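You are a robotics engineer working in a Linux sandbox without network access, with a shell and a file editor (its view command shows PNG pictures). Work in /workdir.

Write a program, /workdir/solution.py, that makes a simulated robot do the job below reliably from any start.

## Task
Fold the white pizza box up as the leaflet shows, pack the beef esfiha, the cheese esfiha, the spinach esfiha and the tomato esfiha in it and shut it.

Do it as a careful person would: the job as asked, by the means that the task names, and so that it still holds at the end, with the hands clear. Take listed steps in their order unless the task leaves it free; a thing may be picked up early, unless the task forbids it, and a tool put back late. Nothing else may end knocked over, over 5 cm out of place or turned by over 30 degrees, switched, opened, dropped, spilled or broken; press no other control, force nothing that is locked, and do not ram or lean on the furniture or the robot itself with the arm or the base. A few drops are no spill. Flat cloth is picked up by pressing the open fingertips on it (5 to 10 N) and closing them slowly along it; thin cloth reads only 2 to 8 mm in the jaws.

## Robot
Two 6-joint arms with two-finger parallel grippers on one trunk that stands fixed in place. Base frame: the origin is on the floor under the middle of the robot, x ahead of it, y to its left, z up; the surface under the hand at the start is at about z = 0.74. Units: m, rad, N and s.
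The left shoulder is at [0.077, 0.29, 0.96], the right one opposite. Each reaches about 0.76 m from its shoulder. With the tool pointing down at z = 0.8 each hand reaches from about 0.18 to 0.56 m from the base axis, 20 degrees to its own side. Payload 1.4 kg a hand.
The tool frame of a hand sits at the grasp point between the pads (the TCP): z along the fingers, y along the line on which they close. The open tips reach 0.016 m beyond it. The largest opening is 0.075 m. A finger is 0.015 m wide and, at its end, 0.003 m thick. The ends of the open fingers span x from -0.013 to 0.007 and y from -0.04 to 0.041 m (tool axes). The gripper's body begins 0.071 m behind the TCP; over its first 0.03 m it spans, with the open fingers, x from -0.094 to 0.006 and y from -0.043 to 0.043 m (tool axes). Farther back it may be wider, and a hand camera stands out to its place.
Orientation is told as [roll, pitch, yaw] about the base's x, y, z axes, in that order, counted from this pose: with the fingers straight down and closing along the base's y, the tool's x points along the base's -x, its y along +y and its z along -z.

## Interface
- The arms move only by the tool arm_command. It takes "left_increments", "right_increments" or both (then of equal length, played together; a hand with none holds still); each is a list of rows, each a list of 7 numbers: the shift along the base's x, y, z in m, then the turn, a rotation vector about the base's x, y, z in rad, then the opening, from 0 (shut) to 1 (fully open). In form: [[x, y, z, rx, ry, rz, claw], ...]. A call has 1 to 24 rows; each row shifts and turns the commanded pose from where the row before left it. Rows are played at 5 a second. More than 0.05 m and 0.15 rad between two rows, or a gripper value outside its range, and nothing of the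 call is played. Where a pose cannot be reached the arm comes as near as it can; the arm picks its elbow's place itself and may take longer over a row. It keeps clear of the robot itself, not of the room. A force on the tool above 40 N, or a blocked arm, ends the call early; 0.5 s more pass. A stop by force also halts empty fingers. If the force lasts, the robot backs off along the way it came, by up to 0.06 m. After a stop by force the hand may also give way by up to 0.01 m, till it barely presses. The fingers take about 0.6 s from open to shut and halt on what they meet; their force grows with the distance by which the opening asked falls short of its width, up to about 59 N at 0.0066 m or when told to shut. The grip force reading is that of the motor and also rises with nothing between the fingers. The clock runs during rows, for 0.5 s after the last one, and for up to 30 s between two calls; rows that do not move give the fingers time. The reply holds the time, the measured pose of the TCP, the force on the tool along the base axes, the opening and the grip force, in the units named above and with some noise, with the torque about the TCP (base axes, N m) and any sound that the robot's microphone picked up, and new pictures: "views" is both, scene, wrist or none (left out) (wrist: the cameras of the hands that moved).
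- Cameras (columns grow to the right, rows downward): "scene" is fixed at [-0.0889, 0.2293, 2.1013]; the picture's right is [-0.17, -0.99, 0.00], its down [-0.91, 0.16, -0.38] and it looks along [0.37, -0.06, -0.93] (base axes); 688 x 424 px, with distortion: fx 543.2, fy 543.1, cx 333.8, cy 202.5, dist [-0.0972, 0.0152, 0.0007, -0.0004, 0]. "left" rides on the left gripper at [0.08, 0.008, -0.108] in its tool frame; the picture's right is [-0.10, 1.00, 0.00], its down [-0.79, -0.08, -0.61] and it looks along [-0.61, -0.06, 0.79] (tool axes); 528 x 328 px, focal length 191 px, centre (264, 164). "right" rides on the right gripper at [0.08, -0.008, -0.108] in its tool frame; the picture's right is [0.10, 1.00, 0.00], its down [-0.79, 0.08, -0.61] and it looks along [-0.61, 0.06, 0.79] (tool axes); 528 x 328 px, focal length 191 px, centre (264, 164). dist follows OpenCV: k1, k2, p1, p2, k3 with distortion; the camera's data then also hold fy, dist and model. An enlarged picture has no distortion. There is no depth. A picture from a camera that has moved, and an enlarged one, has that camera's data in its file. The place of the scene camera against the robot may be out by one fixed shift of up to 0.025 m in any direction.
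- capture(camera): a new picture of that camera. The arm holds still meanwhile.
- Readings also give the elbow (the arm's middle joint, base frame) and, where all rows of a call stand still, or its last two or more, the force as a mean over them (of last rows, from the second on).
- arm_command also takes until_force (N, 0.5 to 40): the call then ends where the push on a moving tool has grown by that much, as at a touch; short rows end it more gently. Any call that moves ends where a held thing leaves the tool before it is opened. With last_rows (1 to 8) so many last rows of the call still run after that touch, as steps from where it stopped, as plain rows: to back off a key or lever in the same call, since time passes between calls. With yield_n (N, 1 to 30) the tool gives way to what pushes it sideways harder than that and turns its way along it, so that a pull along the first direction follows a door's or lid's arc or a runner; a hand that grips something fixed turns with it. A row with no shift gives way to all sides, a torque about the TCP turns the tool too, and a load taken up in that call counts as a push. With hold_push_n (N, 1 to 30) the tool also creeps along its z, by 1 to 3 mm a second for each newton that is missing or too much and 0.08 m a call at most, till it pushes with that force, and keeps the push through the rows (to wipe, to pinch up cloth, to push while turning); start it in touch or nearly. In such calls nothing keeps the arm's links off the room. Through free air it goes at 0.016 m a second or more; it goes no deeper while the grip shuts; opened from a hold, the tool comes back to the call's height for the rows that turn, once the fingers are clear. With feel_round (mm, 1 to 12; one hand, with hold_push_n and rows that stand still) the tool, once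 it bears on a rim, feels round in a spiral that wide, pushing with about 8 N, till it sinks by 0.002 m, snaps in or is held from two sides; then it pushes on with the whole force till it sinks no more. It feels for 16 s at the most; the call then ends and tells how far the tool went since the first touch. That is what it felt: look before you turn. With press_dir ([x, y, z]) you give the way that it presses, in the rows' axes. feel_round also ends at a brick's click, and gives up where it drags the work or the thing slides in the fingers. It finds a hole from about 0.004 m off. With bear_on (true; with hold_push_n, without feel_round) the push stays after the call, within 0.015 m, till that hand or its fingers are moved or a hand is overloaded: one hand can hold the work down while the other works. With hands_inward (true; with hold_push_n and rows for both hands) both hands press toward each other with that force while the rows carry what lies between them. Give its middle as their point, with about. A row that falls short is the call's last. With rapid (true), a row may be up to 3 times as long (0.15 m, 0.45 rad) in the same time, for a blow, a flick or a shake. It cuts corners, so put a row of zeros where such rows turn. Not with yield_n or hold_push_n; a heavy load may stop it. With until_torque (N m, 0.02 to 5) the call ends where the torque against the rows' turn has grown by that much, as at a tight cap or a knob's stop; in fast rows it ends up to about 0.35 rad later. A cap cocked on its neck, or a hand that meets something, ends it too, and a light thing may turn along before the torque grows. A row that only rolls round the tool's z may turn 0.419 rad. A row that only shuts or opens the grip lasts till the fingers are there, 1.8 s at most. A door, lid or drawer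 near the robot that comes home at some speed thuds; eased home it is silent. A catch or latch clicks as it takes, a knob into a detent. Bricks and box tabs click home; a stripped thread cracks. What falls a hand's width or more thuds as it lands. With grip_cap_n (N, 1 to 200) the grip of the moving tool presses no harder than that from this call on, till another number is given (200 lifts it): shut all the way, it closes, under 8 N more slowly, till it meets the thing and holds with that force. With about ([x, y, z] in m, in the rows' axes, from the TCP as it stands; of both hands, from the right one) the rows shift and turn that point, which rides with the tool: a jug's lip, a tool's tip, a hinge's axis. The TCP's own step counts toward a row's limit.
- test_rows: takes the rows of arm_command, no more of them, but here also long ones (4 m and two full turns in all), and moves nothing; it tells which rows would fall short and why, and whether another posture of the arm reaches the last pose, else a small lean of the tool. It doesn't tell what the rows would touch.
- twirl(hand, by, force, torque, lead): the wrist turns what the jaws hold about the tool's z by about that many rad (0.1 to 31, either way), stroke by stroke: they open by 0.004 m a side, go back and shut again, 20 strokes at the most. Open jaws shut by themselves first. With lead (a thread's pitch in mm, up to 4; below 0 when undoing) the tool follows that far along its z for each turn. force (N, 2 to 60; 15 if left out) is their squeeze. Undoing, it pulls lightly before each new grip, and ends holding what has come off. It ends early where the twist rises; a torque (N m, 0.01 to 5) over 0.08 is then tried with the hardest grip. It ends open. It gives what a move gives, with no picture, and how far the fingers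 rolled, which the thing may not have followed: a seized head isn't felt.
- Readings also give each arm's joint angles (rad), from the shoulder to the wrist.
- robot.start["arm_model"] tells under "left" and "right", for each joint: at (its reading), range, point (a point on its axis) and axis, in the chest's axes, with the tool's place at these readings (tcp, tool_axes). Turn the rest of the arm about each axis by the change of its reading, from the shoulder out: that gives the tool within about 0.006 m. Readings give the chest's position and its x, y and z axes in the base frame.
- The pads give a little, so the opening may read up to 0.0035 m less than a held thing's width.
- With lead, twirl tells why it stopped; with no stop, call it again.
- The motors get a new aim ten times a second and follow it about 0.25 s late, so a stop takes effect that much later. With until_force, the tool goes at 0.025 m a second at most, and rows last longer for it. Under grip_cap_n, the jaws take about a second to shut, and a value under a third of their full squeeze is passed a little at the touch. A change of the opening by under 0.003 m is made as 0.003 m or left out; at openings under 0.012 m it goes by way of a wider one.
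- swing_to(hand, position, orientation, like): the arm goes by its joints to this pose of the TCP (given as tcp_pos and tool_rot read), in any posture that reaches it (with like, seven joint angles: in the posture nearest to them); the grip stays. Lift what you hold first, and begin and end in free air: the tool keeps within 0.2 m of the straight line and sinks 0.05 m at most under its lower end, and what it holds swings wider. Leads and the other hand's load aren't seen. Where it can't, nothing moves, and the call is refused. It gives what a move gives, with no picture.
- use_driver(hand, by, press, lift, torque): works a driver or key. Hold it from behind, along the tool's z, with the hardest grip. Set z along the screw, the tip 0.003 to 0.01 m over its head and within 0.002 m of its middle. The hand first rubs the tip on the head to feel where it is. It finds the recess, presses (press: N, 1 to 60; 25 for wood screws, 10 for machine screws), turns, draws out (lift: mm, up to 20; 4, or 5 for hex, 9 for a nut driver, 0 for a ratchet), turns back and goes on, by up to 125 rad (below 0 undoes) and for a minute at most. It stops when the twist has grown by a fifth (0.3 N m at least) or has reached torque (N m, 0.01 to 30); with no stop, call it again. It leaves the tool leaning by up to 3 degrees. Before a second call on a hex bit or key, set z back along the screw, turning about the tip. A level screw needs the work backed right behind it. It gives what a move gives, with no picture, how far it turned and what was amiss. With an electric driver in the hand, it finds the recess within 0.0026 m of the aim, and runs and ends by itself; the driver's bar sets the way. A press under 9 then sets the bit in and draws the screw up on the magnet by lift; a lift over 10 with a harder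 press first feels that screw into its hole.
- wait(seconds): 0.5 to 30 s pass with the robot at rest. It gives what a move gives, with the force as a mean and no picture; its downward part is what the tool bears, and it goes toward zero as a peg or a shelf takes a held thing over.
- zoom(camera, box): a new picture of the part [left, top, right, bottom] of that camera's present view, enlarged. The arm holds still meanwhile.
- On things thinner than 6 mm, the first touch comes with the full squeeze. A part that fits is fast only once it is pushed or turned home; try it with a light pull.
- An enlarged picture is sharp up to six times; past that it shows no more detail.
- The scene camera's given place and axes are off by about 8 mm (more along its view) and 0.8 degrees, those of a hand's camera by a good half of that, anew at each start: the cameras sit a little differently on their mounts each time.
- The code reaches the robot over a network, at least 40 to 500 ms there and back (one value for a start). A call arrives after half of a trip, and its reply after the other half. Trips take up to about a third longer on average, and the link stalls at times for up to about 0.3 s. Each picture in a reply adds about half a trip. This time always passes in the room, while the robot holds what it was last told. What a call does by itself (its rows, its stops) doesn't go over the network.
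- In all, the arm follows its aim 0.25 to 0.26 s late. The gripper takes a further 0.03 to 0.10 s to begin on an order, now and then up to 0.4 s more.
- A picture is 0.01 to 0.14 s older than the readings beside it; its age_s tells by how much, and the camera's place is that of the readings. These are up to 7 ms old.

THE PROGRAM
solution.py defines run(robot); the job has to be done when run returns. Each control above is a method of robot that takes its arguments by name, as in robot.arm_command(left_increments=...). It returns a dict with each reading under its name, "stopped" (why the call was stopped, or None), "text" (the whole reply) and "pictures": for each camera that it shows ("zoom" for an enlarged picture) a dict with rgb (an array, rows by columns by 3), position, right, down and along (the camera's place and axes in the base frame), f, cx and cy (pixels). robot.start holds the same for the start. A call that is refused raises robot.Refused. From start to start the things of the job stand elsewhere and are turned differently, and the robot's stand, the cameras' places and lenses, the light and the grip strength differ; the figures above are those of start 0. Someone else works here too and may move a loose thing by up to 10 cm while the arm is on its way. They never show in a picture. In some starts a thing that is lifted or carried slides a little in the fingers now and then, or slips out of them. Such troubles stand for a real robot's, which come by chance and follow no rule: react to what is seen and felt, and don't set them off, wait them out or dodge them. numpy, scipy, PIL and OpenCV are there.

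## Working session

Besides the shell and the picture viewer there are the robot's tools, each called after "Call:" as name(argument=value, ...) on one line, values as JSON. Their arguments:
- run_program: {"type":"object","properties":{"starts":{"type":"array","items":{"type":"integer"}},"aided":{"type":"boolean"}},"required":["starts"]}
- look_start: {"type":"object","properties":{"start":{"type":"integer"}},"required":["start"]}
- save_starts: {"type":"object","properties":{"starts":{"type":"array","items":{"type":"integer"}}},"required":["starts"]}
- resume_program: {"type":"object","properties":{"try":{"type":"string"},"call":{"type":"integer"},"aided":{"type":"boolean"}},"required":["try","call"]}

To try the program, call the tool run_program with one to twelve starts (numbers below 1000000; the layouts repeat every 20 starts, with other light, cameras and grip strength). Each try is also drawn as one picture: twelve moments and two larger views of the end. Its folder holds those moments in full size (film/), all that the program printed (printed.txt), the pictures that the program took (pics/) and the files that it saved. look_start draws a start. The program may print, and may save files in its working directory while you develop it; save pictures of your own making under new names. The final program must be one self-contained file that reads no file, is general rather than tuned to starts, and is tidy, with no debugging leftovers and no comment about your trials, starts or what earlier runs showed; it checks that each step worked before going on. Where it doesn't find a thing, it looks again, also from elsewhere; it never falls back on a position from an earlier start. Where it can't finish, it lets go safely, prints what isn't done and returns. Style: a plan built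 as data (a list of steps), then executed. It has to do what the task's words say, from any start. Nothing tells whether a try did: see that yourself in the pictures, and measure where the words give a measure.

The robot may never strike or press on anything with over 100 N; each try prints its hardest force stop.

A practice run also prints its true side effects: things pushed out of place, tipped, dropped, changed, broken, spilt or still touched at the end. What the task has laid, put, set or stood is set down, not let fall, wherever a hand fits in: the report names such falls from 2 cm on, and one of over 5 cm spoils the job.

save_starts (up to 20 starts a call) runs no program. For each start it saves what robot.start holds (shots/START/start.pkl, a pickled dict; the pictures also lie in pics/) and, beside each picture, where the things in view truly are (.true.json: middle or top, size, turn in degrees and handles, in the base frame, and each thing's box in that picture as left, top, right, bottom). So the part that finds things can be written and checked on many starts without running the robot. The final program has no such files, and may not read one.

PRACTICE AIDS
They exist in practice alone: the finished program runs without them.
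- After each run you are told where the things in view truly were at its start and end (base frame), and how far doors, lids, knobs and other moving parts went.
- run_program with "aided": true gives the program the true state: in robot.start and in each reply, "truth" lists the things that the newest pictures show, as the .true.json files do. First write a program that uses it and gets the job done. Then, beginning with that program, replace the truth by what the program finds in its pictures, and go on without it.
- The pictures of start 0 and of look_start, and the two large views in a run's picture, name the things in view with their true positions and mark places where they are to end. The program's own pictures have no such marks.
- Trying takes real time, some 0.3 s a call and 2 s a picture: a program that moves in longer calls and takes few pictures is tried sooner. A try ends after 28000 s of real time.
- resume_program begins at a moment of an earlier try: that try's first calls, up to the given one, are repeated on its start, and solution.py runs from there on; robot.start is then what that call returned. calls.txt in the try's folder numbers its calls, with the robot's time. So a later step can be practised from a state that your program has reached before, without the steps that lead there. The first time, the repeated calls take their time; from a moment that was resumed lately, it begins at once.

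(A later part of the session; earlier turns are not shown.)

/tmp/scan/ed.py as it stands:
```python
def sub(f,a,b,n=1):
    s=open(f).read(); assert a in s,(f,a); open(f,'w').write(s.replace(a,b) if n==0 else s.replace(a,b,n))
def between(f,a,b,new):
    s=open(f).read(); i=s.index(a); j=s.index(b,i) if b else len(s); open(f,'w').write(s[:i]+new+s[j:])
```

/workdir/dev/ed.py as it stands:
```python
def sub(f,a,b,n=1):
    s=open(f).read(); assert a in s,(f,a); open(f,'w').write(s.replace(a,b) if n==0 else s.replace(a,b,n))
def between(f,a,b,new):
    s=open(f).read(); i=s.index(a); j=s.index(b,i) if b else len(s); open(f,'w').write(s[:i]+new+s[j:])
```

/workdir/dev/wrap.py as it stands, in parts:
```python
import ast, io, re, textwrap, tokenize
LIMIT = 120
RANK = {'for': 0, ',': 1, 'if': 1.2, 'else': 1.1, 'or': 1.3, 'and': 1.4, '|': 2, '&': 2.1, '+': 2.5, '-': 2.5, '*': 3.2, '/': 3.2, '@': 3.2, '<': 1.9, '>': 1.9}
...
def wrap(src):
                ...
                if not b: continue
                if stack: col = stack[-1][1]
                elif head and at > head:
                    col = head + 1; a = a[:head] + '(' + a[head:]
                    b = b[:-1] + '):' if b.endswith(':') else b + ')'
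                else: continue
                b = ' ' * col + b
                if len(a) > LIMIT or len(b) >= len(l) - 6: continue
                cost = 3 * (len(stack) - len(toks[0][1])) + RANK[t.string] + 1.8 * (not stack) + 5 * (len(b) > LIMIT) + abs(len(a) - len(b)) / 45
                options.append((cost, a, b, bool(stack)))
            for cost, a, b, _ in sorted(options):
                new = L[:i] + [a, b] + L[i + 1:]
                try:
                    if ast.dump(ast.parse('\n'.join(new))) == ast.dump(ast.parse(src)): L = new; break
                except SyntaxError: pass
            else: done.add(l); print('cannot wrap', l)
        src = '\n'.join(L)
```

```bash
cd /workdir/dev; python3 - <<'EOF'
from ed import *
sub('wrap.py','LIMIT = 120','LIMIT = 130')
sub('wrap.py',"cost = 3 * (len(stack) - len(toks[0][1])) + RANK[t.string] + 1.8 * (not stack) + 5 * (len(b) > LIMIT) + abs(len(a) - len(b)) / 45",
"""close = next((u.start[1] for u, s2, _ in toks if u.start[1] >= at and len(s2) < len(stack)), len(l))
                cost = 4 * (len(stack) - len(toks[0][1])) + RANK[t.string] + 3 * (not stack) + 5 * (len(b) > LIMIT) + abs(len(a) - len(b)) / 45
                cost += max(col - 50, 0) / 10 + 4 * (close - at < 14) + 2 * (len(l) - close > 8)""")
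EOF
python3 final.py /tmp/f.py; diff /tmp/unwrapped.py /tmp/f.py | grep '^>' | cut -c3- | head -200
```

```text
used once ['run']
1947 lines; {120: 82, 130: 0, 140: 0, 150: 0, 160: 0}
        'inner': ('top', (0, -151.4), (-1, 0),
                  both([(33, -197), (35, -200), (65.5, -200), (67.5, -197), (85.8, -197), (88.5, -151.4)])),
        P['fear' + tag] = ('side' + tag, (s * 116, -93.2), (-1, 0),
                           side([(94.3, -152.8), (127, -152.8), (137.3, -133), (137.3, -93.2), (94.3, -93.2)]))
        P['bear' + tag] = ('side' + tag, (s * 116, 93.2), (1, 0),
                           side([(94.3, 93.2), (137.3, 93.2), (137.3, 128.4), (127.2, 148.4), (94.3, 148.4)]))
        P['wing' + tag] = ('lid', (s * 87, 236), (0, -s),
                           side([(87, 150.8), (94.5, 152.2), (103, 157.8), (110.7, 166.9),
                                 (119, 179.3), (126.6, 194), (126.6, 304.5), (87, 320)]))
            np.r_[grid((-.075, .008), (0,), (-.05,)), grid((-.075, -.004), (.035,), (-.055,))],
            grid((-.094, .008), (0, .035), (-.068,))]
    """Points along the panels' edges, the slots and the lid's printed ring: panel, place, outward direction, and the panel beyond
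    a crease."""
    loops += [('lid', (spin(UP, np.arange(0, 360, 7.2)) @ vec(r, 0, 0))[:, :2] + RING[:2], sign)
              for r, sign in ((.073, 1), (.077, -1))]
    """The card's cut edges, outer creases and print that can be seen from a place: which, where, their direction, and whether
    nothing lies behind."""
    i = np.flatnonzero(RIM_CUT & (~RIM_PRINT | (dot(ray, up) > .03)) | (dot(up, next_up) < .8)
                       & (dot(ray, up) > np.maximum(dot(ray, next_up), 0)))
    return dict(px=px, normal=normal, free=free, panel=RIM_PANEL[i],
                weight=np.where(RIM_CUT[i], 1, .5) / crowd, J=lens @ np.stack(moves, -1))
    at = (rim['px'][:, None, None] + s[:, None, None] * n[:, None, None]
          + vec(-1.5, 0, 1.5)[:, None] * (n[:, ::-1] * [1, -1])[:, None, None])
        arm = np.r_[vec(1.3, 1.5, 1.5, 3, 1.5, 3) * DEG, vec(1, 1, 1, 1, 1, .7) * DEG,
                    vec(0, .08, .15, 1, 2, 0) * DEG, PLAY, [.003] * 3, [.4 * DEG] * 3]
        masses = [(1.3, (P[1] + P[2]) / 2), (.9, (P[2] + P[3]) / 2), (.45, (P[3] + P[4]) / 2),
                  (.4, P[5]), (.7, apply(F[5] @ ch.tool, [-.04, 0, -.1]))]
        load = [np.cross(sum(9.81 * m * (c - P[j]) for m, c in masses[max(j - 1, 0):]), F[j][..., :3, :3] @ ch.axes[j])[..., 2]
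                for j in range(6)]
        """A hand's view, placed as well as is known, with the Jacobian of its pose. The joints' play is forgotten as they
        move."""
        H[0, ARM[h]:ARM[h] + 24] = np.tile(self.chain[h].jacobian(q + self.joint_error(h, q), point)[2],
                                           4) * self._terms(h, q).ravel()
        """Places the hand's camera against the open fingertips, as most of these pictures show them: a shadow may hide one in
        some."""
         (2, -59, 0, 509, 50), (3, -122, 0, 558, 34), (3, -125, 0, 592, 33),
         (3, -139, 15, 579, 19), (4, -64, 0, 573, 32), (4, -63, 0, 595, 33),
         (5, -42, 0, -95, 26), (5, -45, 32, -70, 20), (5, -90, 57, -59, 6),
         (5, 0, 57, -61, 8), (5, -95, 12, -82, 6), (5, 86, 0, -120, 24),
        pedestal = np.linalg.norm(wrist - np.clip(wrist, ch.points[0] * (1, 1, 0) + UP * .87, ch.points[0] * (1, 1, 0) + UP),
                                  axis=-1) - .048
        steps.append(np.where(seen & seen_too & bare,
                              np.clip(np.log((behind.mean(2) + 10) / (before.mean(2) + 10)), -.7, .7), np.nan))
    """The esfihas that a view shows whole and not too aslant: filling -> place. They are the round blots of colour of their
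    size."""
    return (best_places(view, places, TRAY_RIM, np.repeat(TRAY_SIDES, 30, 0), np.zeros(120, bool), .008, 1)[0]
            if len(places) else None)
    """Whether the esfiha that one view shows at this place lies there in another view too, however aslant. It goes by hue, which
    shadows don't change."""
                rows[h] += [[*(s / n).tolist(), *(r / n).tolist(), float(np.clip((g0 + (g1 - g0) * (i + 1) / n) / WIDE, 0, 1))]
                            for i in range(n)]
            short = {h: (i + int(k), float(m)) for h, k,
                     m in re.findall(r'(left|right) hand out of reach.*?row (\d+).*?short by ([\d.]+) m', reply['text'])}
                    self.aim[h], self.goal[h], self.push[h], self.grip[h] = (self.world.read[h], self.world.tool(h),
                                                                             NONE, rows[h][at][6] * WIDE)
                    self.aim[h], self.goal[h], self.grip[h] = (reduce(nudged, played, start[h]),
                                                               self.world.tool(h), played[-1, 6] * WIDE)
            cost = (np.linalg.norm(shifts, axis=1) + vec(*steps)[:, 1] * .1
                    + np.clip(min(things[0, 0], .01) - things.min(0), 0, 1) * 30)
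        ways = [(ca + cb + .3 * len(via), [qa] + via + [qb], min(ra, rb))
                for qa, ca, ra in ends[0] for qb, cb, rb in ends[1] for via in ([], [park])]
            q = np.vstack([np.linspace(p, r, int((np.abs(r - p) / (.07, .07, .1, .13, .13, .14)).max()) + 2)[1:]
                           for p, r in zip(stops, stops[1:])])
        cost = (((g - (0, 0, 0, 1)) ** 2 / vec(60, np.inf, 90, .4) ** 2).sum(1)
                + 8 * (1 - T[:, :3, 2] @ down(yaw, slant, yaw)[:, 2]))
        """Fits the box where it is believed to be, failing that at other places, then with other guesses at its folds. Gives the
        fit, or None."""
        """Sees where the box stands and, looking on till a view decides it, which guess at some folds is right. The lid's height
        is seen aslant."""
    """In each state, in the box's axes: the place on a panel's outer face this far from its hinge, the way in which it folds and
    the way out along it."""
        self.name, self.along, self.flip, self.wedge, self.lean = name, *(np.asarray(a)[..., None]
                                                                          for a in (along, flip, wedge, lean))
        return (spin(self.axis, -wedge) @ spin(self.out, self.lean if lean is None else lean)
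                @ np.c_[-self.axis, self.out, -UP] @ spin(UP, 180 * self.flip))
        """Poses in which a fingertip, so deep past the panel's edge, holds it in these states: the outer finger's pad, or the
        inner one's back."""
        """Picks one of a working hand's paths, and a pose for the other hand to hold the card down meanwhile, in line with the
        push."""
        cost = (cost + self.waver(len(cost)) + squeeze(S.reach.min(1), .012)
                + squeeze(np.minimum(S.body.min(1), self.stance(h, paths[:, 0], grip, -UP * 8).body + .006), .01))
            total = (cost[i] + hold_cost + np.cross(apply(holds.T, TIP) - apply(paths[i, 0], TIP), push)[:, 2] ** 2
                     + np.nan_to_num(crowding))
        """For each way to take a flat panel's edge: a cost for want of table under the finger, and whether the finger has room
        beside the table."""
        return list(zip(poses, np.broadcast_to(grips, len(poses)),
                        np.broadcast_to(forces, (len(poses), 3)) @ self.world.base[:3, :3].T))
        """Lifts a flat panel: one corner of a fingertip raises its cut edge a little by friction, and the other corner is rolled
        under it."""
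        self.work(h, moved(outside, UP * .0007 - np.outer((0, 3, 7, 7, 7, 7, 7, 7), grasp.out / 1000)),
                  np.outer((0, 0, 0, .2, .4, .6, .8, 1), -grasp.out * push) - UP)
        self.work(h, moved(poses[0], np.outer((10, 10, 3, 0, 0, 0, 0, 0), grasp.out / 1000)
                           + np.outer((.02, 0, 0, 0, 0, 0, 0, 0), UP)), np.outer((0, 0, 0, .2, .4, .6, .8, 1), -grasp.out * push))
        plans = [(*self.pair(h, paths, cost, .05, ways.out[0] * vec(-.005, .01, .025), vs,
                             states[12::5], -ways.out * push * flat), h) for h in hands]
        forces = (normal * np.interp(angles - angles[0], (0, 18), (0, 1))[:, None]
                  * np.interp(angles, (130, 150), (7, 11))[:, None])
        return self.fold_over(name, 16, 160, 1, np.sign(PANELS[name][1][0]) * vec(.025, .01, -.01, -.03),
                              (.175, .19, .205, .22, .24), ['left'])
            total = (cost + squeeze(S.reach.min(1), .02) + squeeze(S.body.min(1), .02)
                     + squeeze(S.gap_to_things(cKDTree(self.others())).min(1), .015))
            cost = ((costs(was, opening)[:, :, None] + put_cost[:, None]).ravel()
                    + ((g[:, 1] - g[:, 2]) / 200) ** 2 + self.waver(len(g)))
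            arcs = np.stack([around(was + (spot - was) * t + lift, g[best, 1:] @ (1 - t, t), g[best, 0])
                             for t in np.linspace(0, 1, 9)], 1)
        """Comes down to just over an esfiha, looking on the way. Gives the pose in which to grip it, or None if it has been
        moved."""
        for leg in (moved(pick, UP * vec([.004])), moved(pick, UP * vec([.03], [.065])),
                    arc[1:], moved(put, UP * vec([.03], [.012], [.004], [0], [0])), []):
        """Pinches a panel and twists it past its angle of rest, while the folds that carry it go to their ends. A lesser twist is
        held for longer."""
            carrier = np.array([panel_poses(FLAT, {**start, **{k: start[k] + (a - start[k]) * t
                                                               for k, a in ends.items()}})[parent] for t in shares])
        cost += squeeze(self.stance('left',
                                    self.in_world(poses(g, shares, {})),
                                    .003).gap_to_things(self.cloud(leave=[name] + [parent] * (parent != 'lid')), .045).min(1),
                        .003)
        vs = ([-.055, 0, .055] + [-.175, -.125] * bool(W.angles['front'] < 10)
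              + [.19, .25] * bool(W.angles['lid'] + W.angles['back'] < 10))
        return self.twist(name, (s * .118, end * .128), 90 + s * 90, (-24, -12, 0, 12, 24), (-10, 5, 20),
                          (164, 158, 151, 144), (-.055, 0, .055), vs, {name: 90, **upright}, upright)
        return self.twist('flap', (0, .343), -90, (-45, -30, -15, 0, 15, 30, 45), (0,),
                          (130, 123, 115), INSIDE, INSIDE, {'flap': 68}, {'back': 15})
        rise = vec((1, .5, 0, 25, 4, .5, 5), (1.5, 1, 0, 42, 7, .5, 4), (3, 2.5, 0, 42, 18, 1, 3),
                   (8, 7, 1, 42, 22, 1.5, 0), (20, 10, 1, 42, 22, 1.5, 0),
                   (35, 9, 1, 42, 22, 1.5, 0), (50, 9, 1, 40, 22, 1.5, 0),
                   (65, 9, 1, 38, 22, 1.5, 0), (80, 9, 1, 35, 22, 1.5, 0), (90, 15, 2, 35, 22, 2, 0),
        paths = self.in_world(np.concatenate([ways.level().pushing([{}], 0),
                                              ways.pushing(states, rise[:, 4] / 1000, wedge=rise[:, 3])], 1))
        """Raises the front wall and rolls its end over the ears with one finger, then pinches the double wall till its tabs
        take."""
        rise = vec((3, 2, 1, 25, 4, 1, 7), (4, 3, 2, 42, 7, 1, 6), (8, 6, 5, 42, 18, 1.5, 5),
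                   (14, 8, 7, 42, 20, 3.5, 1), (25, 8, 7, 42, 20, 3.5, 0),
        roll = vec((40, 0, 0, 30, 52, 0, 0), (65, 3, 3, 30, 52, 2, 0), (90, 6, 6, 28, 52, 4, 0),
                   (91, 20, 10, 26, 52, 7, 0), (91, 40, 8, 24, 54, 6, 0),
                   (91, 60, 8, 22, 56, 6, 0), (91, 80, 8, 20, 56, 6, 0), (90, 90, 15, 16, 52, 7, 0),
                   (90, 90, 30, 10, 44, 7, 0), (90, 90, 45, 4, 36, 6, 0),
            return Grasp('inner', 0 * flip, flip,
                         0 * flip, lean).pushing(states(roll), depth, -roll[:, 4] / 2000 - .002 * (roll[:, 3] > 12), roll[:, 3])
        cost, i, hold = self.pair(h, paths, cost, .05, (-.05, -.025, 0, .025, .05),
                                  (0, .02, .04, .06), states(roll)[2::4], -ways.out * 10)
        """Pinches the double wall, rocking to lift its tabs over the floor, then strokes it down with an ever lighter grip till
        both tabs click."""
        cost = ((g[:, 1] / 30) ** 2 + squeeze(S.reach.min(1), .02) + squeeze(S.body.min(1), .02)
                + squeeze(S.gap_to_things(cKDTree(self.others()), 1).min(1), .02))
        # back, lid, tilt of the hand (degrees), fingertip from the hinge and opening (mm), push on the face and toward the hinge
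        # (N)
        over = vec((45, 10, 55, 165, 20, .6, 0), (56, 12, 55, 160, 20, .9, .3),
                   (62, 13, 55, 125, 40, 1.2, .6), (68, 14, 55, 90, 70, 1.8, .9),
                   (74, 15, 55, 65, 70, 2.5, 1.2), (84, 17, 52, 55, 70, 3.2, 1),
                   (90, 22, 50, 55, 70, 4, 0), (90, 32, 47, 55, 70, 5, 0),
        yield cost + self.pointing('right', 'front', vec((0, -.13, .11), (0, -.07, .11), (0, -.08, .04)),
                                   vec(40, 12, 14), .06, 0)[0]
        self.travel(right=(self.in_world(moved(right, AHEAD * .025 + UP * .01)), 0),
                    left=(self.in_world(moved(left[0], off - AHEAD * .045)), grips[0]))
        """With the left hand behind the back wall, the right one comes astride the lid's end: one finger bends the flap in, the
        other takes the lid down."""
        self.work(h, moved(self.pointing(h, 'front', vec((0, -.13, .1)), vec(40), .06, 0)[1][0],
                           vec((0, -.01, -.03), (0, 0, .015))), grips=.06)
        tuck = vec((lid - 4, flap, 31, 14, 0, 0), (lid, flap, 31, 3, 0, 0), (73, 78, 31, 0, 1, 1),
                   (73, 94, 31, 0, 3, 1), (73, 110, 30, 0, 4.5, 1), (77, 110, 30, 0, 4.5, 1.5),
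                   (80.5, 107, 26, 0, 4, 1.5), (81, 96, 16, 0, 2, 1.5), (81.5, 90, 8, 22, 0, 1.5),
                   (87, 90, 13, 24, 0, 3), (91, 90, 15, 24, 0, 4), (91, 90, 15, 24, 0, 7))
# words: what the step is called. action, part: the method that does it. folds: the angles at which a try may leave them; the last
# is the aim.
# slack: how far short of its aim the first fold may stay. home: where the box best stands for the step (x, y, yaw). Angles are in
# degrees.
    [Step(f'raise the {words} side wall', 'raise_side', (name,), {name: UPRIGHT}, 6, WALLS)
     for words, name in (('far', 'sideF'), ('near', 'sideN'))],
          dict(inner=(0, 0, 1, 4, 28, 57, 70, 60, 98), top=(0, 0, 1, 20, 48, 52, 25, 60, 81),
               front=(0, 20, 43, 50, 52, 52, 52, 75, 90)), 14, WALLS)],
    [Step(f'fold in the {words} wing', 'crease_wing', (name,), {name: UPRIGHT}, 11, LID)
     for words, name in (('far', 'wingF'), ('near', 'wingN'))],
    [Step('fold in the flap', 'crease_flap', (),
          dict(flap=(0, 0, 22, 45, 68, 68, 68, 68), back=(8, 22, 30, 26, 4, 14, 36, 26)), 12, LID)],
          dict(lid=(9, 9, 15, 30, 45, 58, 78, 78, 86, 86, 94), back=(15, 35, 45, 47, 52, 58, 86, 86, 87, 87, 88),
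               flap=(68, 68, 68, 68, 68, 72, 68, -7, 88, 88, 86),
        room = [self.far - .008 - x.max(-1), x[..., high].min(-1, initial=1) - .18,
                np.minimum(x.mean(-1), places[..., 0, 3]) - self.near - .05]
        print(f'Stopped: {trouble}. Not done:',
              '; '.join(step.words for stage in stages for step in stage if not worker.done(step)))
```

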